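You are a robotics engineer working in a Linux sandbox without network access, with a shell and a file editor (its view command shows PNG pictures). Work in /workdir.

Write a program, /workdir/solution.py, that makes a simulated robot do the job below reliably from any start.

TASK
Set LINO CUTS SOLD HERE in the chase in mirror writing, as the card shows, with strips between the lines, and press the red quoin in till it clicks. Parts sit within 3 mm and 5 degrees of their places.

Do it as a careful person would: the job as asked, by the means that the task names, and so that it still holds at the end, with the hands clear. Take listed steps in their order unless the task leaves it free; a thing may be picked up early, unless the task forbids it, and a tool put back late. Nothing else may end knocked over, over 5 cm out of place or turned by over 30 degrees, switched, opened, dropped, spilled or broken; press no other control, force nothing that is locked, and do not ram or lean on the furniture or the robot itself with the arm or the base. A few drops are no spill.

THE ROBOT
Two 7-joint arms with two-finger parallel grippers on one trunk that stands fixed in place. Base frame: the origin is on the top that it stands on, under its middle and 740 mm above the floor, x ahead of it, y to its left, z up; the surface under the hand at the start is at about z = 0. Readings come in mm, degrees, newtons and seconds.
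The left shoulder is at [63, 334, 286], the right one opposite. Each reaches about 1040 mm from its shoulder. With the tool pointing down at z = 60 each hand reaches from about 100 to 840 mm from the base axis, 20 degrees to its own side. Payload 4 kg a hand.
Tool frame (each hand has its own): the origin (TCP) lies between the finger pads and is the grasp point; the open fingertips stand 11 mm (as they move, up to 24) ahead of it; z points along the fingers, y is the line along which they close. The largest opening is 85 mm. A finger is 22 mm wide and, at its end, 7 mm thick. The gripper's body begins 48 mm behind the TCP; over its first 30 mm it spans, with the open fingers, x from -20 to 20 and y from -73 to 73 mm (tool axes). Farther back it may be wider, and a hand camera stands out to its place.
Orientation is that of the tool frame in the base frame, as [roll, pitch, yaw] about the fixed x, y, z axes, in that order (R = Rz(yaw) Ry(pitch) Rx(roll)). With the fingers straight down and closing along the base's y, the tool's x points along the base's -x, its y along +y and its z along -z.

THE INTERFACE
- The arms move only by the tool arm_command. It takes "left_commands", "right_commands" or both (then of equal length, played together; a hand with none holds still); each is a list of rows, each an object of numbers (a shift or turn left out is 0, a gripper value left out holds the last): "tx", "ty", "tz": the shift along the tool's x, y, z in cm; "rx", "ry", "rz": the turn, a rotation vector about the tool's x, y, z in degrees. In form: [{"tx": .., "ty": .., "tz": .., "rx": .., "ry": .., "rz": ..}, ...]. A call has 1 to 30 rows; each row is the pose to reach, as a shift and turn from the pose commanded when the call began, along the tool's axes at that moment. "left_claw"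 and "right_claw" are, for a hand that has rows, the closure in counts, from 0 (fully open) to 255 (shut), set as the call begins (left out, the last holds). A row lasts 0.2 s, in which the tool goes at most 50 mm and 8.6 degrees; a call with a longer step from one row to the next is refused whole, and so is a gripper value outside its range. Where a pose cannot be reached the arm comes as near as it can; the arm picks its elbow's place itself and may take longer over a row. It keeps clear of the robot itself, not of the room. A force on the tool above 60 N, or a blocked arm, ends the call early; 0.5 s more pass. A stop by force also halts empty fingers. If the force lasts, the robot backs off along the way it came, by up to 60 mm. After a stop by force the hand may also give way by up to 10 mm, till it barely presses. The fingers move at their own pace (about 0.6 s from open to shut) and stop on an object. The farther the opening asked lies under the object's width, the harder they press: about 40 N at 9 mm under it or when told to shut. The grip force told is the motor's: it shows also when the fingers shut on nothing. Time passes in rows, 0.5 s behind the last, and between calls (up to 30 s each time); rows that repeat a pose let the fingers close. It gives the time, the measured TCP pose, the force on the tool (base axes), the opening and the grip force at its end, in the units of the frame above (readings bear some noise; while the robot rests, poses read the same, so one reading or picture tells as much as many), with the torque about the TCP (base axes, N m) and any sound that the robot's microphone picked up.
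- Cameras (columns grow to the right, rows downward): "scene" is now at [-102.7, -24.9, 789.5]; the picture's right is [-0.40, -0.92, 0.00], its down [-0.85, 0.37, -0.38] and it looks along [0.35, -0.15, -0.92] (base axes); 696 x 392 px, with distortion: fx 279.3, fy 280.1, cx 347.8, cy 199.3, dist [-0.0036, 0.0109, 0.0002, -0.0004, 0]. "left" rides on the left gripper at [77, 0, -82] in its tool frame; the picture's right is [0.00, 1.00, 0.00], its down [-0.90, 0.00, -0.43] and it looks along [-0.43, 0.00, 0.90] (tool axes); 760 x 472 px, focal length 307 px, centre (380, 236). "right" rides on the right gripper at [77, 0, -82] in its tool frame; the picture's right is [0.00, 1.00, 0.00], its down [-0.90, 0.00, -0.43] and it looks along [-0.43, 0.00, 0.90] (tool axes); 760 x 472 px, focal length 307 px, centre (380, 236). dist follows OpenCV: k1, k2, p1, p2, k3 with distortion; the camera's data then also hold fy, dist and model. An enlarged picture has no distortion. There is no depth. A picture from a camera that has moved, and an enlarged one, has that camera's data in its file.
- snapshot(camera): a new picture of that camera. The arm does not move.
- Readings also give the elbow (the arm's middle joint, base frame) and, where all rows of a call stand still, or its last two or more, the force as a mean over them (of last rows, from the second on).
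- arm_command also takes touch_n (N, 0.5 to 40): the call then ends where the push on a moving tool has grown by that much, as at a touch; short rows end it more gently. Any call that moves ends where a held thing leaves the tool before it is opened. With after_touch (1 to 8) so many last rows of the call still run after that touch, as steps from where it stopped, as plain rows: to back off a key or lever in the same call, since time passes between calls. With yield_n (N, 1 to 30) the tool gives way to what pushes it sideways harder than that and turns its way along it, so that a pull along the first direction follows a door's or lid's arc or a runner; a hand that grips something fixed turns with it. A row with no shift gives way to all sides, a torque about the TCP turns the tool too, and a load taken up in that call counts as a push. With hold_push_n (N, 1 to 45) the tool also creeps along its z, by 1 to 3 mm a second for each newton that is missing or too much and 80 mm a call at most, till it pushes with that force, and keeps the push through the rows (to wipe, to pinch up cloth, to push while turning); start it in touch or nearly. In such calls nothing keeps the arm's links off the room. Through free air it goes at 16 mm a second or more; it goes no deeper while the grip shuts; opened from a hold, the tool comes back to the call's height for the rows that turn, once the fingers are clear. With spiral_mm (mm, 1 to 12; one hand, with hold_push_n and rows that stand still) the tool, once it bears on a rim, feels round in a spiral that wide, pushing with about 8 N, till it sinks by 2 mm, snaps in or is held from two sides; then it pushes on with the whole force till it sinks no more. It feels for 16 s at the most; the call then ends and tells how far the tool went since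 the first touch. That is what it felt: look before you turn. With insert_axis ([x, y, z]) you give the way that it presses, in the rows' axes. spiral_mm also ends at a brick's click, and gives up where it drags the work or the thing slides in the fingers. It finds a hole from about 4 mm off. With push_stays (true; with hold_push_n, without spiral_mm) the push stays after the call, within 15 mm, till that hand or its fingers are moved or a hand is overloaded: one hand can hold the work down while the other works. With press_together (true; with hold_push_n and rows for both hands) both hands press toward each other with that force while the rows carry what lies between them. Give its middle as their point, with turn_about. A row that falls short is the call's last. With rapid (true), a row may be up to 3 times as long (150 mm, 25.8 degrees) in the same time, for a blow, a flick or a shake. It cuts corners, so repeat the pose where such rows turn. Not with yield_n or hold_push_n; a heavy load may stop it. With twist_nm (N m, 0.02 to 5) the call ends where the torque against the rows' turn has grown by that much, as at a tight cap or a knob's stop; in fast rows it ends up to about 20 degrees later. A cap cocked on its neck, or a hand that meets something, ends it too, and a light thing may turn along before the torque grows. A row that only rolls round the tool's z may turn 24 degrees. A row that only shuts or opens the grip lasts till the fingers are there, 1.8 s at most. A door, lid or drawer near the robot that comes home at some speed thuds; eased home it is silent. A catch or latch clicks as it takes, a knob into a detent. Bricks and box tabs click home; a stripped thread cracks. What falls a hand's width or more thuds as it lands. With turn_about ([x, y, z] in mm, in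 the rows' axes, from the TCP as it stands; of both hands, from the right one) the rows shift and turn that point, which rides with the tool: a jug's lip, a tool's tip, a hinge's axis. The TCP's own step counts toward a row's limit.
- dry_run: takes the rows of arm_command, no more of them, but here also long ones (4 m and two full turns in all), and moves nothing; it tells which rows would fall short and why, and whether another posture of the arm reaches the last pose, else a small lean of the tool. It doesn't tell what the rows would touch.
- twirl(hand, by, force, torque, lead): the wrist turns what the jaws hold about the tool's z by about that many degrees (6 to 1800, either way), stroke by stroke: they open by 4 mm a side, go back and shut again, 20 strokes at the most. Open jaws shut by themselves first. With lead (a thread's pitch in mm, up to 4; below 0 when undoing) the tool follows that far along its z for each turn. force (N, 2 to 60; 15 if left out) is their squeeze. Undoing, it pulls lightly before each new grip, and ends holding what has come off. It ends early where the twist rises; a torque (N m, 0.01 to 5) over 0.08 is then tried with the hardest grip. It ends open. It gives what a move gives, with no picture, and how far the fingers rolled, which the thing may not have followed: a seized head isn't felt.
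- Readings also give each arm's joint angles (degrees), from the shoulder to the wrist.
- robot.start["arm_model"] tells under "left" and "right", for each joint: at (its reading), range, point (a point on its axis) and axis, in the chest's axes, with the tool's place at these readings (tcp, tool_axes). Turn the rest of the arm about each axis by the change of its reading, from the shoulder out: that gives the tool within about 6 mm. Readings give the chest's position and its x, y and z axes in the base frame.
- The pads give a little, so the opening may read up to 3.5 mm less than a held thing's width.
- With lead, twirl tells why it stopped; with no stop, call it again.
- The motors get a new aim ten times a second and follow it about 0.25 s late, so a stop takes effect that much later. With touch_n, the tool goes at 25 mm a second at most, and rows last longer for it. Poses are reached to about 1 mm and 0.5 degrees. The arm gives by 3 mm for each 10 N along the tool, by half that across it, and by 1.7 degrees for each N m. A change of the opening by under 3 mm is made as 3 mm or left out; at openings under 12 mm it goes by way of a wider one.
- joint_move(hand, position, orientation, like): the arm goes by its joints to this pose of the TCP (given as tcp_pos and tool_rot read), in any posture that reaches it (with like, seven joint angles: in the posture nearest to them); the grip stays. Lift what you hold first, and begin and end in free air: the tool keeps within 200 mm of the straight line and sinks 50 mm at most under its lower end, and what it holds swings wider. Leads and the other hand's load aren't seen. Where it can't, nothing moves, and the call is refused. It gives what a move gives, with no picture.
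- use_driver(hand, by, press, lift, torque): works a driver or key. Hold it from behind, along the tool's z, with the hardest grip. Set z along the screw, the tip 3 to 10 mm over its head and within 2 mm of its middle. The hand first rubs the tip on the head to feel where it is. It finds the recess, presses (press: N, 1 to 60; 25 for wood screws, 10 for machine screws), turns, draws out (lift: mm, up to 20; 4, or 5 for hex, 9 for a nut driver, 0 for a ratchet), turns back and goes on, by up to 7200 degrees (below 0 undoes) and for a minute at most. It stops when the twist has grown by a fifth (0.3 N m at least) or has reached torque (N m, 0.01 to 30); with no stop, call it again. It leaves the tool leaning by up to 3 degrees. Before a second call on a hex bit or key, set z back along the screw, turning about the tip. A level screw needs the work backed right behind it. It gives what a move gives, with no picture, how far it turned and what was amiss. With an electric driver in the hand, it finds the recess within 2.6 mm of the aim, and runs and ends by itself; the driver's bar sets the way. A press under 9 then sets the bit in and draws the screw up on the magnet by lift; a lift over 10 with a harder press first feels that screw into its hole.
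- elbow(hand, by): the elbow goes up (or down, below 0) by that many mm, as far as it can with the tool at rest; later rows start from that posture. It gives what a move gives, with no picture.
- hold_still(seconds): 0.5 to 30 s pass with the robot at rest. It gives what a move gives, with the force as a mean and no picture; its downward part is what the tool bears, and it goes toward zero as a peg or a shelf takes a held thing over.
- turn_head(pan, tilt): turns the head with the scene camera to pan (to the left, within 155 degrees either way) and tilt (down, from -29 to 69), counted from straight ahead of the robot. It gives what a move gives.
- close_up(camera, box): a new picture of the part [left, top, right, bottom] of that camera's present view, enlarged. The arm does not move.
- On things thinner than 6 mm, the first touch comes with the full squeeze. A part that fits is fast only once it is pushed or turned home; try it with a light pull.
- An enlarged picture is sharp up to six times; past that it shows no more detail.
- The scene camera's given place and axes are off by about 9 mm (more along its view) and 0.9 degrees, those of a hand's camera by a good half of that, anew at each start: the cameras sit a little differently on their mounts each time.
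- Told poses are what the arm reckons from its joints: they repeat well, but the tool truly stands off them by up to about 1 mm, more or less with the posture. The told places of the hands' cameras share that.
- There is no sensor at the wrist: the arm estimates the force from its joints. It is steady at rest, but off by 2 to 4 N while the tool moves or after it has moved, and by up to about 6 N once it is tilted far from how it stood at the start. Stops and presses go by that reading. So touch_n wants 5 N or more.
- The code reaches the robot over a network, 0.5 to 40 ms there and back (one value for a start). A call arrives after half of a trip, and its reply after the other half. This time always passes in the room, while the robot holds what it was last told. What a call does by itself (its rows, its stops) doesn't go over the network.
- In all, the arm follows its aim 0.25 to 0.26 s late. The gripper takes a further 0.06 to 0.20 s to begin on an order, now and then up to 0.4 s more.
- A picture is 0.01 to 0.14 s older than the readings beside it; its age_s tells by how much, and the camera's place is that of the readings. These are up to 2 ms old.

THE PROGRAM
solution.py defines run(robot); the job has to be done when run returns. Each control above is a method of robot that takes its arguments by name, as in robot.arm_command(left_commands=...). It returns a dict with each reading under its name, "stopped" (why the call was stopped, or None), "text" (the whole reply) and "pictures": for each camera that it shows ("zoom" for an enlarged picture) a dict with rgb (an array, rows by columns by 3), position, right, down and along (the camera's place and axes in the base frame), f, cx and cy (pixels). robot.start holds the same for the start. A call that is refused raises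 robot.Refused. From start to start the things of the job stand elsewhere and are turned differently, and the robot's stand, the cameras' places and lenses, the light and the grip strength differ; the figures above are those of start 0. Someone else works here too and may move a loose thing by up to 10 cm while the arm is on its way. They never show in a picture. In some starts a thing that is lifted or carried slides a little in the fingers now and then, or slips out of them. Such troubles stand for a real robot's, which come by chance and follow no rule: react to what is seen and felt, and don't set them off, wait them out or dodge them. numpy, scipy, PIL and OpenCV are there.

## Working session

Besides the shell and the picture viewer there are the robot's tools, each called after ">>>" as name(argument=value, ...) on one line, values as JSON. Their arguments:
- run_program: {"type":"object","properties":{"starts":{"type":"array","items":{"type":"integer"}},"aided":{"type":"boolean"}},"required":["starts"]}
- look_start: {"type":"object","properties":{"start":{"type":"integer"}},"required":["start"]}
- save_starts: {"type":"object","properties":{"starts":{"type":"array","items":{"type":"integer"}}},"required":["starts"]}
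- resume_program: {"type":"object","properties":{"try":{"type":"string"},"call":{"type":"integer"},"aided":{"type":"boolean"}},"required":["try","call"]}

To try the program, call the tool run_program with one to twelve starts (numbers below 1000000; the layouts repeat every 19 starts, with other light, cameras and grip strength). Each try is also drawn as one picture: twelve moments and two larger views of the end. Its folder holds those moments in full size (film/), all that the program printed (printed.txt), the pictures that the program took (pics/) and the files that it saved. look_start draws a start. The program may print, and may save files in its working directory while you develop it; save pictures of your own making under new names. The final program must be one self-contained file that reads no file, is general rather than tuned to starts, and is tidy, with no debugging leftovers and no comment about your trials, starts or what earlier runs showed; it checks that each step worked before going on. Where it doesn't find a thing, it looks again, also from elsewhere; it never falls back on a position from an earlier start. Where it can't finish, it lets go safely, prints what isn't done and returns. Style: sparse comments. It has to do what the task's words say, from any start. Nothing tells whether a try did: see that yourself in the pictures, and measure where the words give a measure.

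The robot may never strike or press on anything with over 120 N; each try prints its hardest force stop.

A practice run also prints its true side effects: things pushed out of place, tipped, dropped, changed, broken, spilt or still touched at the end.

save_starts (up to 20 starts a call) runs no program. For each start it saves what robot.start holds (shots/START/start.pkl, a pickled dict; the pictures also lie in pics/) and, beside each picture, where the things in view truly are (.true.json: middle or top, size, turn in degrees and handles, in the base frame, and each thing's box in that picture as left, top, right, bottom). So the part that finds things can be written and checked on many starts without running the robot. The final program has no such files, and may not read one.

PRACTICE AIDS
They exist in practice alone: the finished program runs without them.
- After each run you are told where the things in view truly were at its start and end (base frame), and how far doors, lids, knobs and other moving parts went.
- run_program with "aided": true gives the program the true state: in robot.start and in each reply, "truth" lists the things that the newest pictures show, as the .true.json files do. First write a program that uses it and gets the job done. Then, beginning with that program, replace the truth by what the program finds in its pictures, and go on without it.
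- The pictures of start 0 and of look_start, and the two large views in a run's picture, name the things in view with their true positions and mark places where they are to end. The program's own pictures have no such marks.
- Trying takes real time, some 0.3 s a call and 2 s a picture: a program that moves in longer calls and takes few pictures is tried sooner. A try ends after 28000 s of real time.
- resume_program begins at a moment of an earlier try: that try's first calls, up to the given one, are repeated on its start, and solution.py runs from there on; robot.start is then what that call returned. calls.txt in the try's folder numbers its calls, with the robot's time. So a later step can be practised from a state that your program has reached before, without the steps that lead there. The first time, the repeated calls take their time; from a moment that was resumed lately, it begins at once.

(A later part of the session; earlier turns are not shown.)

```bash
cd /workdir; cat dev/src/b_vision.py
```

```text
# ---------------------------------------------------------------- vision

def white_balance(rgb):
    """Gains that bring the green table to a standard colour; None if too little of it shows."""
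    pixels = cv2.blur(rgb, (3, 3))[::3, ::3].reshape(-1, 3).astype(np.float32)
    red, green, blue = pixels.T
    table = (green > 1.05 * red) & (green > 1.06 * blue) & (green > 30)
    if table.mean() < 0.08:
        return None
    return (np.array([135, 160, 128]) / np.median(pixels[table], axis=0)).astype(np.float32)


def colours(rgb):
    """Soft masks of the colours that matter."""
    red, green, blue = np.moveaxis(rgb + 4, -1, 0)
    a, b = np.log(red / green), np.log(blue / green)
    table = np.minimum(ramp(-a, 0.05, 0.11), ramp(-b, 0.06, 0.14))
    warm = ramp(a - b, 0.25, 0.45)
    grey = (1 - table) * (1 - warm)
    reddish, crimson = ramp(a, 0.3, 0.38), ramp(a + b, 0.35, 0.55)
    return dict(table=table, wood=warm * (1 - reddish), strip=reddish * (1 - crimson), quoin=crimson,
                grey=grey, dark=grey * ramp(-green, -175, -145), paper=grey * ramp(green, 105, 145), bright=red / 255)


class View:
    """A picture with its camera, corrected by `fix` in the camera's own axes."""

    def __init__(self, picture, fix, gains):
        self.rgb = picture["rgb"].astype(np.float32) * gains
        self.told = frame(*picture["position"])
        self.told[:3, :3] = np.column_stack([picture[axis] for axis in ("right", "down", "along")])
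        self.pose = self.told @ twist(fix)
        self.focal = np.array([picture["f"], picture.get("fy", picture["f"])])
        self.centre = np.array([picture["cx"], picture["cy"]]) - 0.5
        self.radial = picture.get("dist", (0, 0))[:2]
        self.clear = np.zeros(self.rgb.shape[:2], np.float32)
        self.clear[2:-2, 2:-2] = 1

    def project(self, points, pose=None):
        pose = self.pose if pose is None else pose
        local = (points - pose[:3, 3]) @ pose[:3, :3]
        flat = local[..., :2] / np.maximum(local[..., 2:], 1)
        squared = np.minimum((flat ** 2).sum(-1, keepdims=True), 3)
        flat = flat * (1 + self.radial[0] * squared + self.radial[1] * squared ** 2)
        return np.clip(flat * self.focal + self.centre, -9000, 9000)

    def mask_fingers(self, tool, gap):
        tip = fingertip(gap)
        profile = [(11, 0, tip), (11, 8, tip), (9, 16, tip - 12), (12, 0, tip - 38), (9, 22, tip - 36)]
        links = [(18, 12 - gap / 2, -55), (14, 38 - gap / 12, -55), (16, 0, tip - 40), (14, 26, tip - 36)]
        for side, shape in product((-1, 1), (profile, links)):
            corners = [(s * x, side * (gap / 2 + y), z) for x, y, z in shape for s in (-1, 1)]
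            hull = cv2.convexHull(self.project(apply(tool, corners)).astype(np.int32))
            cv2.fillConvexPoly(self.clear, hull, 0)

    def shows(self, points):
        return sample(self.clear, self.project(np.atleast_2d(points))) > 0.99

    def grain(self, point):
        """Millimetres to a pixel at this point."""
        return max((point - self.pose[:3, 3]) @ self.pose[:3, 2], 1) / self.focal[0]

    def from_above(self, centre, cells, step):
        """Colour masks of the level plane through `centre`; rows run along y, columns along x."""
        ticks = [np.arange(-n, n + 1) * step for n in np.broadcast_to(cells, 2)]
        x, y = np.meshgrid(*ticks)
        points = np.dstack([x, y, 0 * x]) + centre
        pixels = self.project(points)
        soft = cv2.GaussianBlur(self.rgb, (0, 0), float(np.clip(0.35 * step / self.grain(centre), 0.5, 4)))
        seen = sample(self.clear, pixels)
        masks = {name: mask * seen for name, mask in colours(sample(soft, pixels)).items()}
        return dict(masks, seen=seen, points=points)

    def edge_points(self, edges, pose, reach):
        """Looks for the model's edges within `reach`: model points, their pixels, normals, share found."""
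        normals = np.c_[edges[:, 2:4], np.zeros(len(edges))]
        eye = relative(pose, self.pose)[:2, 3]
        facing = ((eye - edges[:, :2]) * edges[:, 2:4]).sum(1) > 0
        model = np.c_[edges[:, :2], np.where(facing, edges[:, 4], edges[:, 5])]
        usable = np.isfinite(model[:, 2])
        model, normals, mix = model[usable], normals[usable], edges[usable, 6:]
        pixels = self.project(apply(pose, model))
        tangent = unit(self.project(apply(pose, model + np.cross(normals, [0, 0, 1]))) - pixels)
        across = tangent[:, ::-1] * [1, -1]
        scale = ((self.project(apply(pose, model + normals)) - pixels) * across).sum(1)
        across, span = across * np.sign(scale)[:, None], np.maximum(abs(scale) * reach, 1.5)
        steps = np.arange(-2 * int(span.max(initial=0).clip(0, 60)) - 10, 0) / 2
        steps = np.r_[steps, 0, -steps[::-1]]
        line = pixels[:, None] + steps[:, None] * across[:, None]
        within = abs(steps) <= span[:, None]
        visible = ((sample(self.clear, line) > 0.99) | ~within).all(1)
        profile = sum(sample(self.rgb, line + k * tangent[:, None]) for k in (-1.5, -0.5, 0.5, 1.5)) / 4
        slope = gaussian_filter1d(np.einsum("nsc,nc->ns", profile, mix), 2.2, axis=1, order=1)
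        best, rows = np.where(within, slope, -np.inf).argmax(1), np.arange(len(model))
        before, peak, after = (slope[rows, np.clip(best + k, 0, len(steps) - 1)] for k in (-1, 0, 1))
        found = visible & (peak >= before) & (peak >= after) & (peak > 0.7)
        offset = steps[best] + 0.25 * (before - after) / np.minimum(before - 2 * peak + after, -1e-6)
        return model[found], (pixels + offset[:, None] * across)[found], across[found], visible

    def fit(self, edges, pose, reaches, freedom=(50, 50, 0, 0, 0, 30)):
        """Moves the pose so that the edges lie on the picture's; gives it and the share that agree."""
        freedom, change = np.array(freedom, float), np.zeros(6)
        grain = self.grain(pose[:3, 3])
        noise = max(0.35, 0.08 / grain)
        for reach in reaches:
            model, pixels, across, visible = self.edge_points(edges, pose @ twist(change), reach)
            if len(model) < 15:
                return pose, 0.0

            def misfit(vector):
                return ((self.project(apply(pose @ twist(vector), model)) - pixels) * across).sum(1)

            for spread in np.maximum(np.array([1, 0.5, 0.25, 0.1]) * reach / grain, 2 * noise):
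                errors = misfit(change)
                jacobian = np.column_stack([(misfit(change + 0.01 * axis) - errors) / 0.01 for axis in np.eye(6)])
                weights = 0.1 / noise ** 2 / (1 + (errors / spread) ** 2) ** 2
                stiffness = 1 / np.maximum(freedom, 1e-5) ** 2
                normal = jacobian.T @ (weights[:, None] * jacobian) + np.diag(stiffness)
                change = change - np.linalg.solve(normal, jacobian.T @ (weights * errors) + stiffness * change)
        agree = (abs(misfit(change)) < max(0.9, 0.45 / grain)).sum()
        return pose @ twist(change), agree / max(visible.sum(), 0.4 * len(visible))


def stencil(kind, x, y):
    """What the colour masks should show over a thing: (mask's name, values, where they count)."""
    def within(half_x, half_y):
        return np.minimum(ramp(half_x - abs(x), -1, 1), ramp(half_y - abs(y), -1, 1))

    if kind == "chase":
        around, whole = within(OUTER[0] + 20, OUTER[1] + 20), within(*OUTER)
        return [("table", 1 - whole, around), ("dark", whole, around - within(*INNER)),
                ("quoin", within(*INNER) * (y < MARK), whole)]
    half_x, half_y = SIZE[kind][0] / 2, SIZE[kind][1] / 2
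    if kind in WIDTH:
        ink = sample(cv2.GaussianBlur(glyph(kind), (0, 0), 8), np.dstack([x, y]) * 10 + 200)
        return [("bright", 1 - ink, within(half_x - 0.5, half_y - 0.5)), ("grey", ink, np.hypot(x, y) < 20)]
    knob = within(KNOB[0] / 2 + 8, 30) * (kind == "quoin")
    return [(kind, within(half_x + 2, half_y + 2), within(half_x + 14, half_y + 14) * (1 - knob))]


@lru_cache(None)
def templates(kinds, cells, step):
    x, y = np.meshgrid(*[np.arange(-cells, cells + 1) * step] * 2)
    labels = [(kind, yaw) for kind in kinds for yaw in range(0, 180 if kind in SYMMETRIC else 360, 5)]
    layers = {}
    for kind, yaw in labels:
        c, s = np.cos(np.radians(yaw)), np.sin(np.radians(yaw))
        for name, values, weight in stencil(kind, c * x + s * y, c * y - s * x):
            weight = weight.ravel() / weight.sum()
            values = values.ravel() - values.ravel() @ weight
            layers.setdefault(name, []).append((weight * values / np.sqrt(weight @ values ** 2), weight))
    return labels, {name: np.array(pairs, np.float32).transpose(1, 2, 0).copy() for name, pairs in layers.items()}


def match(view, kinds, centre, half, slack, step):
    """The kind and pose that correlate best with the picture near `centre`, and how well."""
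    cells, shifts = round(half / step), round(slack / step)
    labels, layers = templates(kinds, cells, step)
    masks, score = view.from_above(centre, cells + shifts, step), 0
    for name, (values, weight) in layers.items():
        windows = np.lib.stride_tricks.sliding_window_view(masks[name], (2 * cells + 1,) * 2)
        windows = windows.reshape((2 * shifts + 1) ** 2, -1).astype(np.float32)
        variance = windows ** 2 @ weight - (windows @ weight) ** 2
        score = score + windows @ values / np.sqrt(variance + 2e-3) / len(layers)
    place, best = np.unravel_index(score.argmax(), score.shape)
    row, column = divmod(place, 2 * shifts + 1)
    kind, yaw = labels[best]
    return kind, frame(centre[0] + (column - shifts) * step, centre[1] + (row - shifts) * step, 0, yaw), score.max()


def spots(view, window):
    """Places amid the table's green that have the colour of a block, a strip or the quoin."""
    low, high = window
    masks = view.from_above(np.r_[(low + high) / 2, 12], np.ceil((high - low) / 6).astype(int), 3.0)
    table = cv2.blur(masks["table"], (31, 31)) / np.maximum(cv2.blur(masks["seen"], (31, 31)), 0.2)
    found = []
    for name, least, spacing in (("wood", 0.2, 11), ("strip", 0.25, 21), ("quoin", 0.25, 21)):
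        density = cv2.GaussianBlur(masks[name], (0, 0), 3)
        peaks = (density == maximum_filter(density, spacing)) & (density > least) & (table > 0.25)
        found += [(name, point) for point in masks["points"][peaks]]
    return found


class Part:
    def __init__(self, kind, pose, grain=0.0):
        self.kind, self.pose, self.grain = kind, pose, grain


def identify(view, name, point):
    """The part that lies at a spot, or None."""
    if name == "wood":
        kind, pose, score = match(view, tuple(WIDTH), np.r_[point[:2], 21.5], 21, 13.5, 1.5)
        reaches = (2.5, 1.5, 1)
    else:
        kind, pose, score = match(view, (name,), np.r_[point[:2], 7], 66, 48, 3.0)
        reaches = (7, 4, 2, 1.2)
    if score < 0.55:
        return None
    fits = [view.fit(part_edges(kind), pose @ frame(yaw=yaw), reaches) for yaw in (range(0, 180, 30) if kind == "O" else [0])]
    pose, share = max(fits, key=lambda fit: fit[1])
    x, y, z = SIZE[kind]
    whole = view.shows(apply(pose, [(i * x / 2, j * y / 3, z) for i, j in product((-1, 1), repeat=2)]))
    if share < 0.55 or whole.sum() < 3:
        return None
    return Part(kind, pose, view.grain(pose[:3, 3]))


def find_chase(view, near=None, filled_to=INNER[1]):
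    """The chase's pose, sought near a place or else at every red spot; None if it does not show."""
    if near is None:
        masks = view.from_above(np.array([450.0, 0, 6]), (130, 170), 5.0)
        density = cv2.GaussianBlur(masks["quoin"], (0, 0), 3) * cv2.blur(masks["dark"], (15, 15))
        places = masks["points"][(density == maximum_filter(density, 25)) & (density > 0.04)]
    else:
        places = [near[:3, 3]]
    matches = [match(view, ("chase",), np.r_[place[:2], 12], 150, 126, 6.0) for place in places]
    _, pose, score = max(matches, key=lambda found: found[2], default=(None, None, 0))
    if score < 0.5:
        return None
    pose, share = view.fit(chase_edges(filled_to), pose, (9, 5, 3, 1.5))
    return pose if share > 0.45 else None


def find_boards(view):
    """Poses of the two leaning boards, from the edge where paper meets table."""
    masks = colours(cv2.GaussianBlur(view.rgb, (0, 0), 0.8))
    above = view.from_above(np.array([500.0, 0, 3]), (160, 200), 5.0)
    foot = (cv2.blur(above["paper"], (5, 5)) > 0.25) & (cv2.blur(above["table"], (5, 5)) > 0.25)
    places = above["points"][::2, ::2][foot[::2, ::2]] * [1, 1, 0]
    boards = {}
    for name, (width, height) in BOARDS.items():
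        across, up = np.linspace(9 - width / 2, width / 2 - 9, 14), np.linspace(10, 0.6 * height, 7)
        sides = np.array([[-1], [1]])
        tests = [("paper", 1, on_board(across, 6)), ("table", 1, on_board(across, 0) - [0, 12, 3]),
                 ("paper", 1, on_board(sides * (width / 2 - 7), up)),
                 ("paper", -1, on_board(sides * (width / 2 + 9), up)),
                 ("quoin", 1 if name == "card" else -1, on_board(np.linspace(-45, 45, 6), 40))]

        def score(origins, yaw):
            turn = frame(yaw=yaw)
            return sum(sign * sample(masks[colour], view.project(origins[:, None] + apply(turn, points.reshape(-1, 3)))
                                     ).mean(1) for colour, sign, points in tests)

        origins, yaws, best = places, np.arange(0, 360, 4), 0
        for _ in range(2 if len(places) else 0):
            scores = np.array([score(origins, yaw) for yaw in yaws])
            i, j = np.unravel_index(scores.argmax(), scores.shape)
            pose, best = frame(*origins[j], yaws[i]), scores.max()
            origins = origins[j] + [(x, y, 0) for x, y in product(range(-14, 15, 2), repeat=2)]
            yaws = yaws[i] + np.arange(-5, 5.1, 0.5)
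        if best > (2.6 if name == "card" else 2.0):
            boards[name] = pose
    return boards


def table_map(view):
    """Where the table's bare top shows, and the points of that map."""
    masks = view.from_above(np.array([400.0, 0, 0]), (200, 240), 5.0)
    bare = cv2.morphologyEx((masks["table"] > 0.4).astype(np.uint8), cv2.MORPH_OPEN, np.ones((5, 5), np.uint8))
    count, labels, stats, _ = cv2.connectedComponentsWithStats(bare)
    large = [label for label in range(1, count) if stats[label, cv2.CC_STAT_AREA] > 800]
    return np.isin(labels, large).astype(np.uint8), masks["points"]


def table_outline(view):
    bare, points = table_map(view)
    return cv2.approxPolyDP(cv2.convexHull(points[bare > 0][:, :2].astype(np.float32)), 7, True)[:, 0]


def find_wall(view, boards):
    """The wall stands at the table's edge behind the boards; its frame's y points into it."""
    corners = table_outline(view)
    sides = np.roll(corners, -1, axis=0) - corners
    beyond = corners + sides / 2 + 25 * unit(sides)[:, ::-1] * [1, -1]
    lengths = np.linalg.norm(sides, axis=1) * view.shows(np.c_[beyond, np.zeros(len(beyond))])
    yaws = yaw_of(next(iter(boards.values()))) + np.arange(-35, 35, 0.5)
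    off = wrap(4 * (np.degrees(np.arctan2(sides[:, 1], sides[:, 0])) - yaws[:, None])) / 4
    turn = frame(yaw=yaws[(np.exp(-(off / 2.5) ** 2) @ lengths).argmax()])
    tops = [apply(pose, on_board(np.array([-0.5, 0.5]) * BOARDS[name][0], BOARDS[name][1]))[:, :2]
            for name, pose in boards.items()]
    return turn @ frame(y=(np.vstack([corners] + tops) @ turn[:2, 1]).max())


def calibrate(views, seen, known=None):
    """The camera's correction, the chase's pose and the misfit, from views and the chase as each shows it."""
    edges, chase = chase_edges(), seen[0] if known is None else known
    unknown, spread = np.zeros(9), np.r_[[4] * 3, [0.7] * 3, [50 if known is None else 1e-3] * 3]

    def chase_at(values):
        return chase @ frame(values[6], values[7], 0, values[8])

    poses = [view.fit(edges, pose, (4, 3, 1.5), (50, 50, 5, 1, 1, 30))[0] for view, pose in zip(views, seen)]
    for reach in (2, 2, 1.2):
        found = [view.edge_points(edges, pose, reach)[:3] for view, pose in zip(views, poses)]

        def misfit(values):
            errors = [((view.project(apply(chase_at(values), model), view.told @ twist(values[:6])) - pixels)
                       * across).sum(1) * view.grain(chase[:3, 3]) for view, (model, pixels, across) in zip(views, found)]
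            return np.concatenate(errors)

        def cost(values):
            errors = misfit(values)
            return np.r_[errors / np.sqrt(1 + abs(errors) / 0.3), values / spread]

        unknown = least_squares(cost, unknown, x_scale=spread).x
        for view in views:
            view.pose = view.told @ twist(unknown[:6])
        poses = [view.fit(edges, chase_at(unknown), (3, 1.5))[0] for view in views]
    return unknown[:6], chase_at(unknown), np.percentile(abs(misfit(unknown)), 75)
```

```bash
cd /workdir; cat dev/src/c_room.py dev/src/d_arm.py
```

```text
# ---------------------------------------------------------------- reach and room

SHOULDER = dict(left=np.array([60, 330, 285.8]), right=np.array([60, -330, 285.8]))
UPPER, FORE, WRIST = 420.8, 314.4, 309.5
CAMERA, GAZE = np.array([77.0, 0, -82]), np.array([-0.31, 0, 0.95])


def state_of(pose):
    """Place, yaw and lean of a tool pose: the numbers in which ways are planned."""
    lean = unit(np.cross([0, 0, -1], pose[:3, 2])) * np.degrees(np.arccos(np.clip(-pose[2, 2], -1, 1)))
    return np.r_[pose[:3, 3], yaw_of(twist(np.r_[0, 0, 0, -lean]) @ pose @ DOWN), lean[:2]]


def poses_of(states):
    poses = np.tile(np.eye(4), (len(states), 1, 1))
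    lean = Rotation.from_rotvec(states[:, [4, 5, 3]] * [1, 1, 0], degrees=True)
    poses[:, :3, :3] = (lean * Rotation.from_rotvec(states[:, 3:4] * [0, 0, 1], degrees=True)).as_matrix()
    poses[:, :3, 3] = states[:, :3]
    return poses @ DOWN


def between(start, end, step, turn=7.5):
    """Tool poses from one state to another, gentle at both ends."""
    change = end - start
    count = max(np.linalg.norm(change[:3]) / step, (abs(change[3]) + np.linalg.norm(change[4:])) / turn)
    ticks = np.arange(int(np.ceil(count + 1)))
    shares = np.cumsum(np.minimum(1, np.minimum(ticks + 1, ticks[::-1] + 1) / 2))
    return poses_of(start + change * (shares / shares[-1])[:, None])


def posture(side, poses):
    """With the elbow up: the elbow's places, the arm's bearings, the last joint, and how far each limit is."""
    reach = poses[:, :3, 3] - WRIST * poses[:, :3, 2] - SHOULDER[side]
    length = np.linalg.norm(reach, axis=1)
    bearing = np.arctan2(reach[:, 1], reach[:, 0])
    lift = np.arccos(reach[:, 2] / length) - np.arccos(
        np.clip((UPPER ** 2 + length ** 2 - FORE ** 2) / (2 * UPPER * length), -1, 1))
    bend = np.arccos(np.clip((length ** 2 - UPPER ** 2 - FORE ** 2) / (2 * UPPER * FORE), -1, 1))
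    elbow = SHOULDER[side] + UPPER * Rotation.from_euler("ZY", np.c_[bearing, lift]).apply([0, 0, 1])
    forearm = Rotation.from_euler("ZY", np.c_[bearing, lift + bend]).as_matrix()
    wrist = forearm.transpose(0, 2, 1) @ poses[:, :3, :3] * [-1, -1, 1]
    roll, pitch, last, bearing = np.degrees([np.arctan2(wrist[:, 1, 2], wrist[:, 0, 2]), np.arccos(wrist[:, 2, 2].clip(-1, 1)),
                                             np.arctan2(wrist[:, 2, 1], -wrist[:, 2, 0]), bearing])
    angles = np.c_[pitch - 10, 110 - pitch, 110 - abs(roll), 165 - abs(last), 150 - abs(bearing)]
    return elbow, bearing, last, np.c_[length - 256, 724 - length, 3 * angles]


def hand_shape(gap):
    """The hand as balls in the tool's frame: rows of x, y, z and radius."""
    half, tip = gap / 2, fingertip(gap)
    finger = [(x, half + y, tip - z, 0) for x in (-11, 0, 11) for y, z in ((0, 0), (7, 0), (14, 13), (14, 25))]
    one_side = np.array(finger + [(0, half + 12, tip - 42, 17), (0, 30 + half / 2, -48, 24), (85, 42, -95, 24)])
    middle = [(85, 0, -95, 24), (50, 0, -125, 35), (0, 0, -68, 32)] + [(0, 0, -z, 47) for z in range(115, 320, 48)]
    return np.vstack([one_side, one_side * [1, -1, 1, 1], middle])


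def arm_shape(side, poses, elbows, hand):
    """Middles and radii of the balls that make up the arm at each pose."""
    wrists = poses[:, :3, 3] - WRIST * poses[:, :3, 2]
    links = [elbows + share * (end - elbows) for end, shares in ((wrists, (0, 0.25, 0.5, 0.75)), (SHOULDER[side], (0.2, 0.4, 0.6)))
             for share in shares]
    middles = hand[:, :3] @ poses[:, :3, :3].transpose(0, 2, 1) + poses[:, None, :3, 3]
    return np.concatenate([middles, np.stack(links, axis=1)], axis=1), np.r_[hand[:, 3], [58] * len(links)]


def box(pose, low, high, margin):
    return np.linalg.inv(pose), low, high, margin


def part_boxes(part):
    x, y, z = SIZE[part.kind]
    shapes = [(x, y, FACE if part.kind in WIDTH else z)] + [KNOB] * (part.kind == "quoin")
    return [box(part.pose, (-x / 2, -y / 2, 0), (x / 2, y / 2, z), 2.5) for x, y, z in shapes]


class Room:
    """What is known of the things on and around the table."""

    def __init__(self):
        self.chase = self.wall = self.outline = None
        self.boards, self.loose, self.doubt = {}, [], 35.0

    def boxes(self, beside=None):
        """Obstacles, leaving out the part or the chase that the hand is to work at."""
        found = [box(frame(), (-120, -40, 0), (50, 40, 900), 15)]
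        found += [box(frame(*place[:2]), (-42, -42, 0), (42, 42, 330), 18) for place in SHOULDER.values()]
        found += [box(self.wall, (-3000, 0, -1000), (3000, 1000, 3000), self.doubt + 10)]
        for name, pose in self.boards.items():
            width, height = BOARDS[name]
            found += [box(pose @ frame(roll=-LEAN), (-width / 2, 0, 0), (width / 2, 130, height + 5), self.doubt)]
        if beside is not self.chase:
            found += [box(self.chase, (-OUTER[0], -OUTER[1], 0), (*OUTER, RIM), 2.5),
                      box(self.chase, (-INNER[0], -INNER[1], 0), (*INNER, BED + FACE), 2.5),
                      box(self.chase, (-38, 0, 0), (38, HANDLE, RIM), 2.5)]
        return found + [shape for part in self.loose if part is not beside for shape in part_boxes(part)]


def clearances(side, poses, hand, obstacles):
    """For each pose, how far it keeps from each limit of the arm and each obstacle; below 0 is too near."""
    poses = np.asarray(poses)
    elbows, _, _, limits = posture(side, poses)
    middles, radii = arm_shape(side, poses, elbows, hand)
    gaps = [(box_distance(apply(inverse, middles), low, high) - radii).min(1) - margin
            for inverse, low, high, margin in obstacles]
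    return np.c_[limits, np.array(gaps).T, (middles[..., 2] - 1.2 * radii).min(1) - 1]


# ---------------------------------------------------------------- arms

class Camera:
    def __init__(self, robot, name, arm=None):
        self.robot, self.name, self.arm = robot, name, arm
        self.fix, self.gains, self.wide, self.mount = np.zeros(6), None, None, None

    def view(self, picture):
        view = View(picture, self.fix, 1 if self.gains is None else self.gains)
        if self.arm:
            view.mask_fingers(self.arm.tool, self.arm.gap)
        return view

    def carrier(self):
        return self.arm.tool if self.arm else frame()

    def look(self):
        picture = self.robot.snapshot(camera=self.name)["pictures"][self.name]
        gains = white_balance(picture["rgb"])
        self.gains = self.gains if gains is None else gains
        self.wide = self.view(picture)
        self.mount = relative(self.carrier(), self.wide.told)
        return self.wide

    def enlarge(self, point, zoom):
        """A close-up of what lies around a point."""
        size = np.array(self.wide.rgb.shape[1::-1])
        half = size / np.clip(zoom, 1, 6) / 2
        middle = np.clip(self.wide.project(point, self.carrier() @ self.mount @ twist(self.fix)), half, size - half)
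        corners = [int(round(value)) for value in np.r_[middle - half, middle + half]]
        return self.view(self.robot.close_up(camera=self.name, box=corners)["pictures"]["zoom"])


class Arm:
    def __init__(self, robot, side, room):
        self.robot, self.side, self.room = robot, side, room
        self.camera = Camera(robot, side, self)
        self.other = self.held = self.seen = None
        self.parked = False
        self.read(robot.start)
        self.aim, self.at_rest = self.tool, self.bulk()

    def read(self, reply):
        def reading(name):
            return np.array(reply[f"{self.side}_{name}"], float)

        self.tool = frame(*reading("tcp_pos"), *reading("tool_rot")[::-1])
        self.gap, self.force, self.elbow = float(reading("finger_gap")), reading("contact_force"), reading("elbow")
        self.last_joint = reading("joint angles")[6] * (1 if self.side == "left" else -1)

    def rows(self, poses):
        return [dict(zip(("tx", "ty", "tz", "rx", "ry", "rz"), (untwist(relative(self.aim, pose)) / [10, 10, 10, 1, 1, 1]).tolist()))
                for pose in poses]

    def follow(self, poses, opening=None, **options):
        """Moves through the poses, a row each; the reply, whose 'stopped' tells of a touch."""
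        if opening is not None:
            options[f"{self.side}_claw"] = int(round(np.interp(opening, (0, 11.2, 22, 32, 52, 85.2), (255, 220, 190, 160, 100, 0))))
        self.parked = False
        for batch in np.array_split(np.array(poses), (len(poses) + 20) // 21):
            reply = self.robot.arm_command(**{f"{self.side}_commands": self.rows(batch)}, **options)
            self.read(reply)
            lag = untwist(relative(batch[-1], self.tool))
            if reply["stopped"] or "hold_push_n" in options or np.linalg.norm(lag[:3]) > 6 or np.linalg.norm(lag[3:]) > 3:
                self.aim = self.tool
                return dict(reply, stopped=reply["stopped"] or "hold_push_n" not in options and "fell short")
            # The commanded pose is never told, so it is tracked and drawn toward the readings in free air.
            self.aim = batch[-1] @ twist(lag * (0 if "touch_n" in options else 0.25))
        return reply

    def line(self, goals, step, start=None):
        """Poses along straight lines through the goals."""
        poses, state = [], state_of(self.aim if start is None else start)
        for goal in goals:
            end = state_of(goal)
            end[3] = state[3] + wrap(end[3] - state[3])
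            poses, state = poses + list(between(state, end, step, min(7.5, step))), end
        return poses

    def grip(self, opening):
        self.follow([self.aim] * 3, opening)

    def let_go(self, wider):
        self.held = None
        self.grip(self.gap + wider)

    def rise(self, height=55.0, opening=None):
        """Lifts the hand straight up until the fingers and what they hold are this high."""
        lowest = apply(self.aim, self.shape()[self.shape()[:, 3] == 0, :3])[:, 2].min()
        if lowest < height - 1:
            self.follow(self.line([frame(z=height - lowest) @ self.aim], 12), opening)

    def see_held(self):
        """Measures how the part sits in the fingers: once it is gripped, and then how far it has slid down."""
        held, edges = self.held, part_edges(self.held.kind)
        view = self.camera.enlarge(apply(self.tool @ held.pose, (0, 0, 8)), 3.5 if held.kind in WIDTH else 1.6)
        if self.seen is None:
            pose, share = view.fit(edges, self.tool @ held.pose, (3, 2, 1, 0.6), (5, 5, 0, 0, 0, 5))
        else:
            fits = [view.fit(edges, frame(z=-slide) @ view.pose @ self.seen, (0.7, 0.6), (0.05, 0.2, 1, 0, 0.3, 0.3))
                    for slide in range(8)]
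            pose, share = fits[np.argmax([share - 0.01 * slide for slide, (_, share) in enumerate(fits)])]
        if share < 0.55:
            raise Trouble(f"the {held.kind} does not sit well in the fingers")
        self.seen, held.pose = relative(view.pose, pose), relative(self.tool, pose)

    def shape(self, opening=None):
        hand, held = hand_shape(self.gap if opening is None else opening), self.held
        if held:
            corners = np.array(list(product((-0.5, 0, 0.5), (-0.5, 0.5), (0, 1)))) * SIZE[held.kind]
            hand = np.vstack([hand, np.c_[apply(held.pose, corners), np.zeros(len(corners))]])
        return hand

    def bulk(self):
        """The arm as it stands, as obstacles for the other one."""
        middles, radii = arm_shape(self.side, self.tool[None], self.elbow[None], self.shape())
        return [box(frame(*middle), 0, 0, radius + 25) for middle, radius in zip(middles[0], radii) if radius > 30]

    def obstacles(self, beside=None):
        return self.room.boxes(beside) + self.other.at_rest

    def room_at(self, poses, hand=None, beside=None):
        """For each pose, the least distance from the arm's limits and the least from any obstacle."""
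        gaps = clearances(self.side, poses, self.shape() if hand is None else hand, self.obstacles(beside))
        return gaps[:, :7].min(1), gaps[:, 7:].min(1)

    def route(self, goal, opening=None):
        """Poses on a free way to the goal, straight if it can be and else by random stops; None if there is none."""
        start, end = state_of(self.aim), state_of(goal)
        _, bearings, lasts, _ = posture(self.side, np.array([self.aim, goal]))
        turn = bearings[1] - bearings[0] - lasts[1] + self.last_joint + wrap(lasts[0] - self.last_joint)
        end[3] = start[3] + turn + wrap(end[3] - start[3] - turn)
        hand, obstacles = self.shape(max(self.gap, opening or 0)), self.obstacles()
        allowed = np.minimum(clearances(self.side, [self.aim, goal], hand, obstacles).min(0), 0) - 1
        random = np.random.default_rng(0)
        for spread in np.r_[0, np.linspace(0.2, 2, 250)]:
            offsets = spread * random.normal(size=(2, 6)) * [90, 90, 120, 35, 10, 10]
            offsets[:, 2] = abs(offsets[:, 2])
            stops = start + np.sort(random.random((2, 1)), axis=0) * (end - start) + offsets
            stops = [start, *stops, end] if spread else [start, end]
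            if (clearances(self.side, poses_of(np.array(stops)), hand, obstacles) >= allowed).all():
                poses = np.vstack([between(a, b, 35) for a, b in zip(stops, stops[1:])])
                if (clearances(self.side, poses, hand, obstacles) >= allowed).all():
                    return poses
        return None

    def travel(self, goal, opening=None):
        poses = self.route(goal, opening)
        if poses is None:
            raise Trouble(f"the {self.side} hand finds no free way")
        # The elbow wanders as the hand moves, so it is put back up: the more often, the nearer the wall.
        rows = 7 if relative(self.room.wall, frame(*SHOULDER[self.side]))[1, 3] > -300 else 20
        for batch in np.array_split(np.array([*poses, goal]), len(poses) // rows + 1):
            self.raise_elbow(30 + 2 * rows)
            stopped = self.follow(batch, opening)["stopped"]
            if stopped:
                raise Trouble(f"the {self.side} hand was stopped on its way: {stopped}")
        self.raise_elbow(30 + 2 * rows)

    def raise_elbow(self, leeway):
        if np.linalg.norm(posture(self.side, self.tool[None])[0][0] - self.elbow) > leeway:
            self.read(self.robot.elbow(hand=self.side, by=300))

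    def travel_to_best(self, goals, costs, opening=None):
        """Goes to the cheapest of the goals that it can get to; whether there was one."""
        reach, room = self.room_at(goals, self.shape(opening))
        costs = np.asarray(costs) + 30 * ramp(-reach, -40, 0) + 30 * ramp(-room, -20, 0)
        for index in [index for index in np.argsort(costs) if min(reach[index], room[index]) > 0][:5]:
            try:
                self.travel(goals[index], opening)
                return True
            except Trouble:
                self.rise()
        return False

    def face(self, point, distance, yaw=None):
        """Brings the hand's camera to look down at a point."""
        goals, costs = [], []
        yaw = state_of(self.aim)[3] if yaw is None else yaw
        for turn, pitch, more in product(range(-180, 180, 15), (15, 0, -15, -30, 30), (0, 60, 140)):
            pose = frame(yaw=yaw + turn, pitch=pitch) @ DOWN
            pose[:3, 3] = point - apply(pose, CAMERA + GAZE * (distance + more))
            if pose[2, 3] > 80:
                goals.append(pose)
                costs.append(0.6 * abs(turn) + abs(pitch - 10) + more / 3)
        return self.travel_to_best(goals, costs, 85)

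    def park(self):
        """Raises the hand and swings it out of the way of the other arm and of the scene camera."""
        if self.parked:
            return
        self.rise()
        outward = 1 if self.side == "left" else -1
        goals, costs = [], []
        for bearing, turn, height in product(range(75, -40, -5), (0, -90, 90), (400, 470)):
            swing = frame(*SHOULDER[self.side][:2], height, outward * bearing)
            goals.append(swing @ frame(x=290, yaw=180 + turn) @ DOWN)
            costs.append(-3 * bearing + abs(turn) / 10 + height / 10)
        if not self.travel_to_best(goals, costs):
            raise Trouble(f"the {self.side} arm cannot get out of the way")
        self.parked, self.at_rest = True, self.bulk()
```

```bash
cd /workdir; cat dev/src/e_plan.py dev/src/f_job.py
```

```text
# ---------------------------------------------------------------- what goes where, and how it is held

HOVER, PRESS = 42.0, 0.7


class Slot:
    """A part's place in the chase, with all before it pushed up to the head and the right side."""

    def __init__(self, kind, x, y, ends_line=False):
        self.kind, self.x, self.y, self.ends_line = kind, x, y, ends_line
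        self.pose, self.head = frame(x, y, BED), y + SIZE[kind][1] / 2
        self.setback = 19.0 if kind == "strip" else 0.0

    def way_in(self):
        """Poses of the part in the chase: it comes down with room to spare and slides up to its neighbours."""
        x, y = self.x, self.y - self.setback
        if self.kind in WIDTH and not self.ends_line:
            return [frame(x - 3, y - 3, 30), frame(x - 3, y - 3, BED + 1), frame(x + PRESS, y + PRESS, BED + 1), frame(x, y, BED)]
        if self.kind in WIDTH:
            level = RIM + 2.5
            return [frame(x - 3, y - 2.5, 30), frame(x - 3, y - 2.5, level), frame(x + PRESS, y - 2.5, level),
                    frame(x + PRESS / 2, y - 2.5, BED + 1), frame(x + PRESS / 2, y + PRESS, BED + 1), frame(x, y, BED)]
        snug, depth = (0, BED) if self.kind == "strip" else (PRESS / 2, BED + 5)
        return [frame(x - 2.5, y - 2.5, 32), frame(x - 2.5, y - 2.5, RIM + 5), frame(x - 2.5, y + 2 * snug, RIM + 4),
                frame(x - 2.5, y + snug, RIM, pitch=4.5), frame(x + PRESS / 2, y + snug, RIM, pitch=4.5),
                frame(x + PRESS / 2, y + snug, RIM - 5), frame(x, y, depth)]


def layout():
    slots, y = [], INNER[1]
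    for line in LINES:
        if slots:
            slots.append(Slot("strip", INNER[0] - 50, y - 8))
            y -= 16
        x = INNER[0]
        for index, letter in enumerate(line, 1):
            slots.append(Slot(letter, x - WIDTH[letter] / 2, y - 15, index == len(line)))
            x -= WIDTH[letter]
        y -= 30
    return slots + [Slot("quoin", INNER[0] - 50, y - 11)]


class Grip:
    """A way to hold a part: the tool's pose in the part's frame, the width held and the opening before."""

    def __init__(self, part, tips, width, spare, cost):
        self.part, self.width, self.opening, self.cost = part, width, width + 2 * spare, cost
        self.pose = tips @ DOWN @ frame(z=-fingertip(width))

    def tools(self, pose):
        return [frame(z=height) @ pose @ self.pose for height in (0, HOVER / 2, HOVER)]


def setting_grips(part):
    """Grips that keep the fingers above the rim and off the letter beside."""
    kind = part.kind
    x, z, width = (min(0, WIDTH[kind] / 2 - 13.5), RIM - BED + 1, 30) if kind in WIDTH else (
        (0, 4, 16) if kind == "strip" else (0, KNOB[2] - 6, KNOB[1]))
    return [(flip, Grip(part, frame(yaw=flip) @ frame(x, 0, z, yaw), width, spare, 12 - spare))
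            for flip in ((0, 180) if kind in SYMMETRIC else (0,)) for yaw in (0, 180) for spare in (12, 8, 5)]


def fetching_grips(part):
    """Any grip that will do to shift a part on the table, leaning if need be."""
    kind, grips = part.kind, []
    length, depth, height = KNOB if kind == "quoin" else SIZE[kind]
    sides = [(0, depth), (180, depth)] + [(90, length), (270, length)] * (kind in WIDTH)
    skews = (0, -14, 14) if kind in WIDTH else (0,)
    shifts = (0, -25, 25) if kind == "strip" else (0,)
    for (yaw, width), skew, x, pitch, roll, spare in product(sides, skews, shifts, range(-60, 61, 10), (0, -10, 10), (12, 7)):
        low = 11 * abs(np.sin(np.radians(pitch))) + (width / 2 + spare + 7) * abs(np.sin(np.radians(roll)))
        z = max(height - 11, low + 2)
        cost = abs(pitch) + 3 * abs(roll) + 2 * abs(skew) + abs(x) / 2 + 2 * (12 - spare)
        if z < height - 4:
            grips.append(Grip(part, frame(x, 0, z, yaw + skew, pitch, roll), width, spare, cost))
    return grips


def strain(arm, grips, poses, beside, opening=None):
    """How hard it is to be at these parts' poses with these grips; infinite where the arm cannot."""
    result = np.zeros(len(grips))
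    openings = np.array([grip.opening if opening is None else grip.width + opening for grip in grips])
    for value in np.unique(openings):
        chosen = np.flatnonzero(openings == value)
        tools = np.array([grips[index].tools(poses[index]) for index in chosen])
        reach, room = (gap.reshape(len(chosen), -1).min(1) for gap in arm.room_at(tools.reshape(-1, 4, 4), hand_shape(value), beside))
        result[chosen] = np.where(np.minimum(reach, room) > 0, 25 * ramp(-reach, -60, 0) + 10 * ramp(-room, -3, 0), np.inf)
    return result


# ---------------------------------------------------------------- the job

class Job:
    def __init__(self, robot):
        self.robot, self.room = robot, Room()
        self.left, self.right = self.arms = [Arm(robot, side, self.room) for side in ("left", "right")]
        self.left.other, self.right.other = self.right, self.left
        self.scene, self.active = Camera(robot, "scene"), self.left
        self.slots, self.done, self.unclear, self.failed = layout(), [], [], []

    # -- finding things

    def map_room(self, view):
        room = self.room
        room.boards.update(find_boards(view))
        if room.boards:
            room.wall, room.outline = find_wall(view, room.boards), table_outline(view)

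    def get_bearings(self):
        room = self.room
        for pan, tilt in ((0, 62), (-30, 55), (30, 55), (0, 45)):
            self.robot.turn_head(pan=pan, tilt=tilt)
            view = self.scene.look()
            self.map_room(view)
            room.chase = find_chase(view) if room.chase is None else room.chase
            if room.chase is not None and "sheet" in room.boards:
                break
        else:
            raise Trouble("the chase and the instruction sheet were not both found")
        for arm in self.arms:
            arm.park()
        self.map_room(self.scene.look())
        for arm in self.arms:
            self.calibrate_hand(arm)
        self.clear_hands()
        view = self.scene.enlarge(room.chase[:3, 3], 1.6)
        seen = find_chase(view, room.chase)
        if seen is not None:
            self.scene.fix = calibrate([view], [seen], room.chase)[0]
            self.map_room(self.scene.look())
            room.doubt = 14.0
        if "card" not in room.boards:
            self.find_card()

    def find_card(self):
        sheet = self.room.boards["sheet"]
        for arm, x in product(self.arms[::-1], (330, 220)):
            self.use(arm)
            if arm.face(apply(sheet, (x, -60, 0)), 420, yaw_of(sheet) + 90):
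                card = find_boards(arm.camera.look()).get("card")
                if card is not None:
                    self.room.boards["card"] = card
                    return

    def calibrate_hand(self, arm):
        """Finds how the hand's camera truly sits, from views of the empty chase from all sides."""
        self.use(arm)
        for _ in range(3):
            offset = self.room.chase[:3, 3] - SHOULDER[arm.side]
            outward, views, seen = np.degrees(np.arctan2(offset[1], offset[0])), [], []
            for turn, distance in ((50, 260), (120, 190), (180, 310), (240, 190), (310, 240)):
                if arm.face(self.room.chase[:3, 3], distance, outward + turn):
                    view = arm.camera.look()
                    chase = find_chase(view, self.room.chase)
                    if chase is not None:
                        views.append(view), seen.append(chase)
                        self.room.chase = chase
            if len(views) >= 3:
                fix, chase, misfit = calibrate(views, seen)
                if misfit < 0.6:
                    arm.camera.fix, self.room.chase = fix, chase
                    return
            self.find_chase_again()
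            self.use(arm)
        raise Trouble(f"the {arm.side} hand's camera gets no steady view of the chase")

    def find_chase_again(self):
        self.clear_hands()
        chase = find_chase(self.scene.look(), None, self.filled_to())
        self.room.chase = self.room.chase if chase is None else chase

    def filled_to(self):
        return min([slot.head - SIZE[slot.kind][1] for slot in self.done], default=INNER[1])

    def accounted(self, point, known):
        """Whether a spot of colour belongs to a known part, or lies where no loose part is sought."""
        def within(pose, x, y):
            return box_distance(relative(pose, frame(*point))[:2, 3], (-x / 2, -y / 2), (x / 2, y / 2)) < 9

        return (any(within(part.pose, *SIZE[part.kind][:2]) for part in known)
                or within(self.room.chase, 2 * INNER[0], 2 * INNER[1])
                or cv2.pointPolygonTest(self.room.outline, (float(point[0]), float(point[1])), True) < 8)

    def look_around(self, camera):
        """Brings the list of loose parts up to date with all that a camera shows."""
        room, view = self.room, camera.look()
        room.loose = [part for part in room.loose
                      if view.from_above(part.pose[:3, 3] + (0, 0, 10), 3, 3.0)["table"].mean() < 0.6]
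        waiting = spots(view, (room.outline.min(0), room.outline.max(0)))[::-1]
        waiting = [(name, point) for name, point in waiting if view.grain(point) < 4.5]
        self.unclear = []
        while waiting := [spot for spot in waiting if not self.accounted(spot[1], room.loose)]:
            first = waiting[0][1]
            if camera.arm and view.grain(first) > 2:
                waiting.pop(0)
                continue
            near = [point for _, point in waiting if np.linalg.norm(point - first) < 130]
            close = camera.enlarge((np.mean(near, axis=0) + first) / 2, view.grain(first) / 0.7)
            for index, (name, point) in list(enumerate(waiting)):
                inside = close.shows(point + 30 * np.array([(1, 0, 0), (-1, 0, 0), (0, 1, 0), (0, -1, 0)])).all()
                if (inside or index == 0) and not self.accounted(point, room.loose):
                    part = identify(close, name, point)
                    if part:
                        room.loose = [other for other in room.loose if apart(other.pose, part.pose) > 14] + [part]
                    if not part or not self.accounted(point, [part]):
                        self.unclear.append(point)
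                        waiting[index] = None
            waiting = [spot for spot in waiting if spot]
        self.unclear = [point for point in self.unclear if not self.accounted(point, room.loose)]

    def search(self, kind):
        """Looks for a part of this kind, first with the scene camera and then with the hands."""
        def found():
            return any(part.kind == kind for part in self.room.loose)

        self.clear_hands()
        self.look_around(self.scene)
        bare, points = table_map(self.scene.look())
        hidden = points[::8, ::8][cv2.blur(bare.astype(np.float32), (9, 9))[::8, ::8] < 0.3]
        hidden = [point for point in hidden if not self.accounted(point, self.room.loose)
                  and relative(self.room.wall, frame(*point))[1, 3] < -150]
        places = self.unclear + sorted(hidden, key=lambda point: np.linalg.norm(point - self.room.chase[:3, 3]))
        while places and not found():
            place = places[0]
            for arm in sorted(self.arms, key=lambda arm: abs(np.linalg.norm(place - SHOULDER[arm.side]) - 480)):
                self.use(arm)
                if arm.face(place, 260):
                    self.look_around(arm.camera)
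                    if found():
                        return
            places = [point for point in places if np.linalg.norm(point - place) > 90]
        if not found():
            raise Lost(f"no {kind} was found")

    # -- handling parts

    def use(self, arm):
        arm.other.park()
        self.active = arm

    def clear_hands(self):
        self.active.park()
        self.active.other.park()

    def setting_plans(self, part, slot):
        """(cost, arm, grip, flip) for each way to take a part straight to its slot."""
        flips, grips = zip(*setting_grips(part))
        goals = [self.room.chase @ frame(slot.x, slot.y - slot.setback, BED, flip) for flip in flips]
        plans = []
        for arm in self.arms:
            costs = strain(arm, grips, [part.pose] * len(grips), part) + strain(arm, grips, goals, self.room.chase, 6)
            costs += [grip.cost + 12 * (arm is not self.active) + self.penalty(arm, grip) for grip in grips]
            plans += [plan for plan in zip(costs, [arm] * len(grips), grips, flips) if np.isfinite(plan[0])]
        return plans

    def penalty(self, arm, grip):
        """Grips like those that have failed on a part are tried last."""
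        tool = grip.part.pose @ grip.pose
        return sum(60 for side, pose in self.failed if side == arm.side and apart(pose, tool) < 25
                   and np.linalg.norm(untwist(relative(pose, tool))[3:]) < 15)

    def free_places(self, parts_off):
        """Bare places on the table, those near the chase first."""
        bare, points = table_map(self.scene.look())
        room = cv2.distanceTransform(bare, cv2.DIST_L2, 5)[::5, ::5] * 5
        places = [point for point in points[::5, ::5][room > parts_off]
                  if all(np.linalg.norm(point - part.pose[:3, 3]) > parts_off + 20 for part in self.room.loose)]
        return sorted(places, key=lambda point: np.linalg.norm(point - self.room.chase[:3, 3]))

    def resting_place(self, arm, grip, slot, places):
        """A pose on the table to which this grip can bring the part, and from which it can be set."""
        poses = [frame(*place, yaw) for place in places for yaw in range(0, 360, 30)]
        costs = strain(arm, [grip] * len(poses), poses, grip.part) + np.repeat(np.arange(len(places)), 12)
        best = None
        for index in [index for index in np.argsort(costs) if np.isfinite(costs[index])][:60]:
            plans = self.setting_plans(Part(slot.kind, poses[index]), slot)
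            if plans and (best is None or costs[index] + min(plan[0] for plan in plans) < best[0]):
                best = costs[index] + min(plan[0] for plan in plans), poses[index]
            if best and best[0] < costs[index] + 25:
                break

    def fetch(self, parts, slot):
        """Shifts one of the parts to a place where an arm can take it for setting."""
        self.clear_hands()
        places, options = self.free_places(50 if slot.kind in WIDTH else 75)[:150:2], []
        for part, arm in product(parts, self.arms):
            grips = fetching_grips(part)
            costs = strain(arm, grips, [part.pose] * len(grips), part)
            options += [(cost + grip.cost + self.penalty(arm, grip), arm, grip) for cost, grip in zip(costs, grips) if np.isfinite(cost)]
        for _, arm, grip in sorted(options, key=lambda option: option[0])[:12]:
            pose = self.resting_place(arm, grip, slot, places)
            if pose is not None:
                self.pick(arm, grip)
                return self.put_down(arm, pose)
        raise Lost(f"no hand can get at the {slot.kind}")

    def pick(self, arm, grip):
        part = grip.part
        self.use(arm)
        self.failed.append((arm.side, part.pose @ grip.pose))
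        arm.travel(grip.tools(part.pose)[-1], grip.opening)
        close = arm.camera.enlarge(part.pose[:3, 3] + (0, 0, 10), 2.5 if part.kind in WIDTH else 1.3)
        seen = identify(close, "wood" if part.kind in WIDTH else part.kind, part.pose[:3, 3])
        if seen and seen.kind in SYMMETRIC and abs(yaw_of(relative(part.pose, seen.pose))) > 90:
            seen.pose = seen.pose @ frame(yaw=180)
        if not seen or seen.kind != part.kind or apart(seen.pose, part.pose) > 20 or abs(yaw_of(relative(part.pose, seen.pose))) > 10:
            self.room.loose.remove(part)
            raise Trouble(f"the {part.kind} is not where it was")
        part.pose = seen.pose
        low, _, high = grip.tools(part.pose)
        if min(gap.min() for gap in arm.room_at([low, high], beside=part)) < -3:
            raise Trouble(f"there is no room to grip the {part.kind} that way")
        arm.follow(arm.line([frame(z=-HOVER / 3) @ high], 12))
        if arm.follow(arm.line([low], 4.5), touch_n=8)["stopped"]:
            raise Trouble(f"the fingers met something on their way down to the {part.kind}")
        arm.grip(max(grip.width - 12, 0))
        arm.held, arm.width, arm.seen = Part(part.kind, relative(arm.tool, part.pose)), arm.gap, None
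        self.room.loose.remove(part)
        if not -5 < arm.gap - grip.width < 8:
            arm.held = None
            raise Trouble(f"the fingers closed to {arm.gap:.0f} mm on the {part.kind}")
        arm.see_held()
        self.failed.pop()
        arm.rise(HOVER)

    def put_down(self, arm, pose):
        arm.travel(frame(z=HOVER) @ pose @ np.linalg.inv(arm.held.pose))
        arm.follow(arm.line([pose @ np.linalg.inv(arm.held.pose)], 3), touch_n=6)
        self.room.loose.append(Part(arm.held.kind, pose))
        arm.let_go(14)
        arm.rise()

    def see_chase(self, view, slot):
        """Finds the chase anew, most truly at the slot."""
        edges = chase_edges(self.filled_to())
        rough, _ = view.fit(edges, self.room.chase, (6, 3))
        chase, share = view.fit(edges, rough, (2, 1.2), (5, 5, 0.3, 0.3, 0.3, 3))
        if share < 0.6:
            raise Trouble("the chase is not where it was")
        self.room.chase = frame(*apply(chase, (slot.x, slot.y, RIM))[:2], 0, yaw_of(chase)) @ frame(-slot.x, -slot.y)
        return self.room.chase

    def place(self, arm, slot, flip):
        def tool(pose):
            return self.room.chase @ pose @ frame(yaw=flip) @ np.linalg.inv(arm.held.pose)

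        arm.travel(tool(frame(slot.x - 3, slot.y - slot.setback - 3, HOVER)))
        self.see_chase(arm.camera.look(), slot)
        arm.see_held()
        tools = [tool(pose) for pose in slot.way_in()]
        arm.follow(arm.line(tools[:1], 8))
        if arm.follow(arm.line(tools[1:], 2.5), touch_n=12)["stopped"]:
            raise Trouble(f"the {slot.kind} met something on its way in")
        arm.let_go(8)
        arm.rise(HOVER)

    def push_strip(self, arm, slot):
        """Slides the strip up to the line with the shut fingers."""
        yaw = 0 if abs(wrap(state_of(arm.aim)[3] - yaw_of(self.room.chase))) < 90 else 180

        def tips(back, z):
            return self.room.chase @ frame(0, slot.y - 15 - back, z, yaw) @ DOWN @ frame(z=-fingertip(0))

        arm.follow(arm.line([tips(slot.setback + 6, 30)], 6), 0)
        if arm.follow(arm.line([tips(slot.setback + 6, BED + 4), tips(4, BED + 4)], 4), touch_n=10)["stopped"]:
            raise Trouble("the strip does not slide")
        arm.follow(arm.line([tips(-1.2, BED + 4)], 1), touch_n=9)
        arm.follow(arm.line([tips(4, BED + 4), tips(4, HOVER + 10)], 8))

    def press_quoin(self, arm, slot):
        yaw = 0 if abs(wrap(state_of(arm.aim)[3] - yaw_of(self.room.chase))) < 90 else 180
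        top = self.room.chase @ frame(slot.x, slot.y, BED + KNOB[2], yaw) @ DOWN @ frame(z=-fingertip(0))
        arm.follow(arm.line([frame(z=16) @ top], 6) + [frame(z=16) @ top] * 3, 0)
        arm.follow(arm.line([top], 1.5), touch_n=6)
        for _ in range(12):
            reply = arm.follow(arm.line([frame(z=-2) @ arm.aim], 1), touch_n=40)
            print("press", arm.tool[2, 3] - top[2, 3], arm.force, reply["stopped"], [line for line in reply["text"].splitlines() if "ound" in line or "click" in line], [k for k in reply if not k.startswith(("left", "right"))])
            if arm.force[2] > 48 or "click" in reply["text"]:
                break
        arm.rise()

    def set_part(self, slot):
        parts = [part for part in self.room.loose if part.kind == slot.kind]
        if not parts:
            return self.search(slot.kind)
        plans = [plan for part in parts for plan in self.setting_plans(part, slot)]
        if not plans:
            return self.fetch(parts, slot)
        _, arm, grip, flip = min(plans, key=lambda plan: plan[0])
        self.pick(arm, grip)
        self.place(arm, slot, flip)
        if slot.kind == "strip":
            self.push_strip(arm, slot)
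        if slot.kind == "quoin":
            self.press_quoin(arm, slot)
        self.done.append(slot)
        self.check(arm, slot)

    def check(self, arm, slot):
        view = arm.camera.look()
        self.see_chase(view, slot)

    def recover(self):
        """Empties the hand, and takes stock of where everything lies."""
        arm = self.active
        if arm.held and arm.gap > arm.width - 4:
            arm.rise(HOVER)
            grip = Grip(arm.held, frame(), arm.width, 7, 0)
            grip.pose = np.linalg.inv(arm.held.pose)
            poses = [frame(*place, yaw) for place in self.free_places(50 if arm.held.kind in WIDTH else 75)[:150:2]
                     for yaw in range(0, 360, 30)]
            costs = strain(arm, [grip] * len(poses), poses, None) + np.arange(len(poses)) / 12
            self.put_down(arm, poses[costs.argmin()])
        arm.held = None
        arm.rise()
        self.find_chase_again()
        self.look_around(self.scene)

    def work(self):
        self.get_bearings()
        self.clear_hands()
        self.look_around(self.scene)
        for slot in self.slots:
            for _ in range(14):
                try:
                    self.set_part(slot)
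                except Trouble as trouble:
                    print(f"Trying again: {trouble}.")
                    self.recover()
                if slot in self.done:
                    break
            else:
                raise Lost(f"the {slot.kind} could not be set")
        self.clear_hands()


def run(robot):
    job = Job(robot)
    try:
        job.work()
        print("Done.")
    except (Trouble, Lost) as trouble:
        print(f"Not done: {trouble}.")
```

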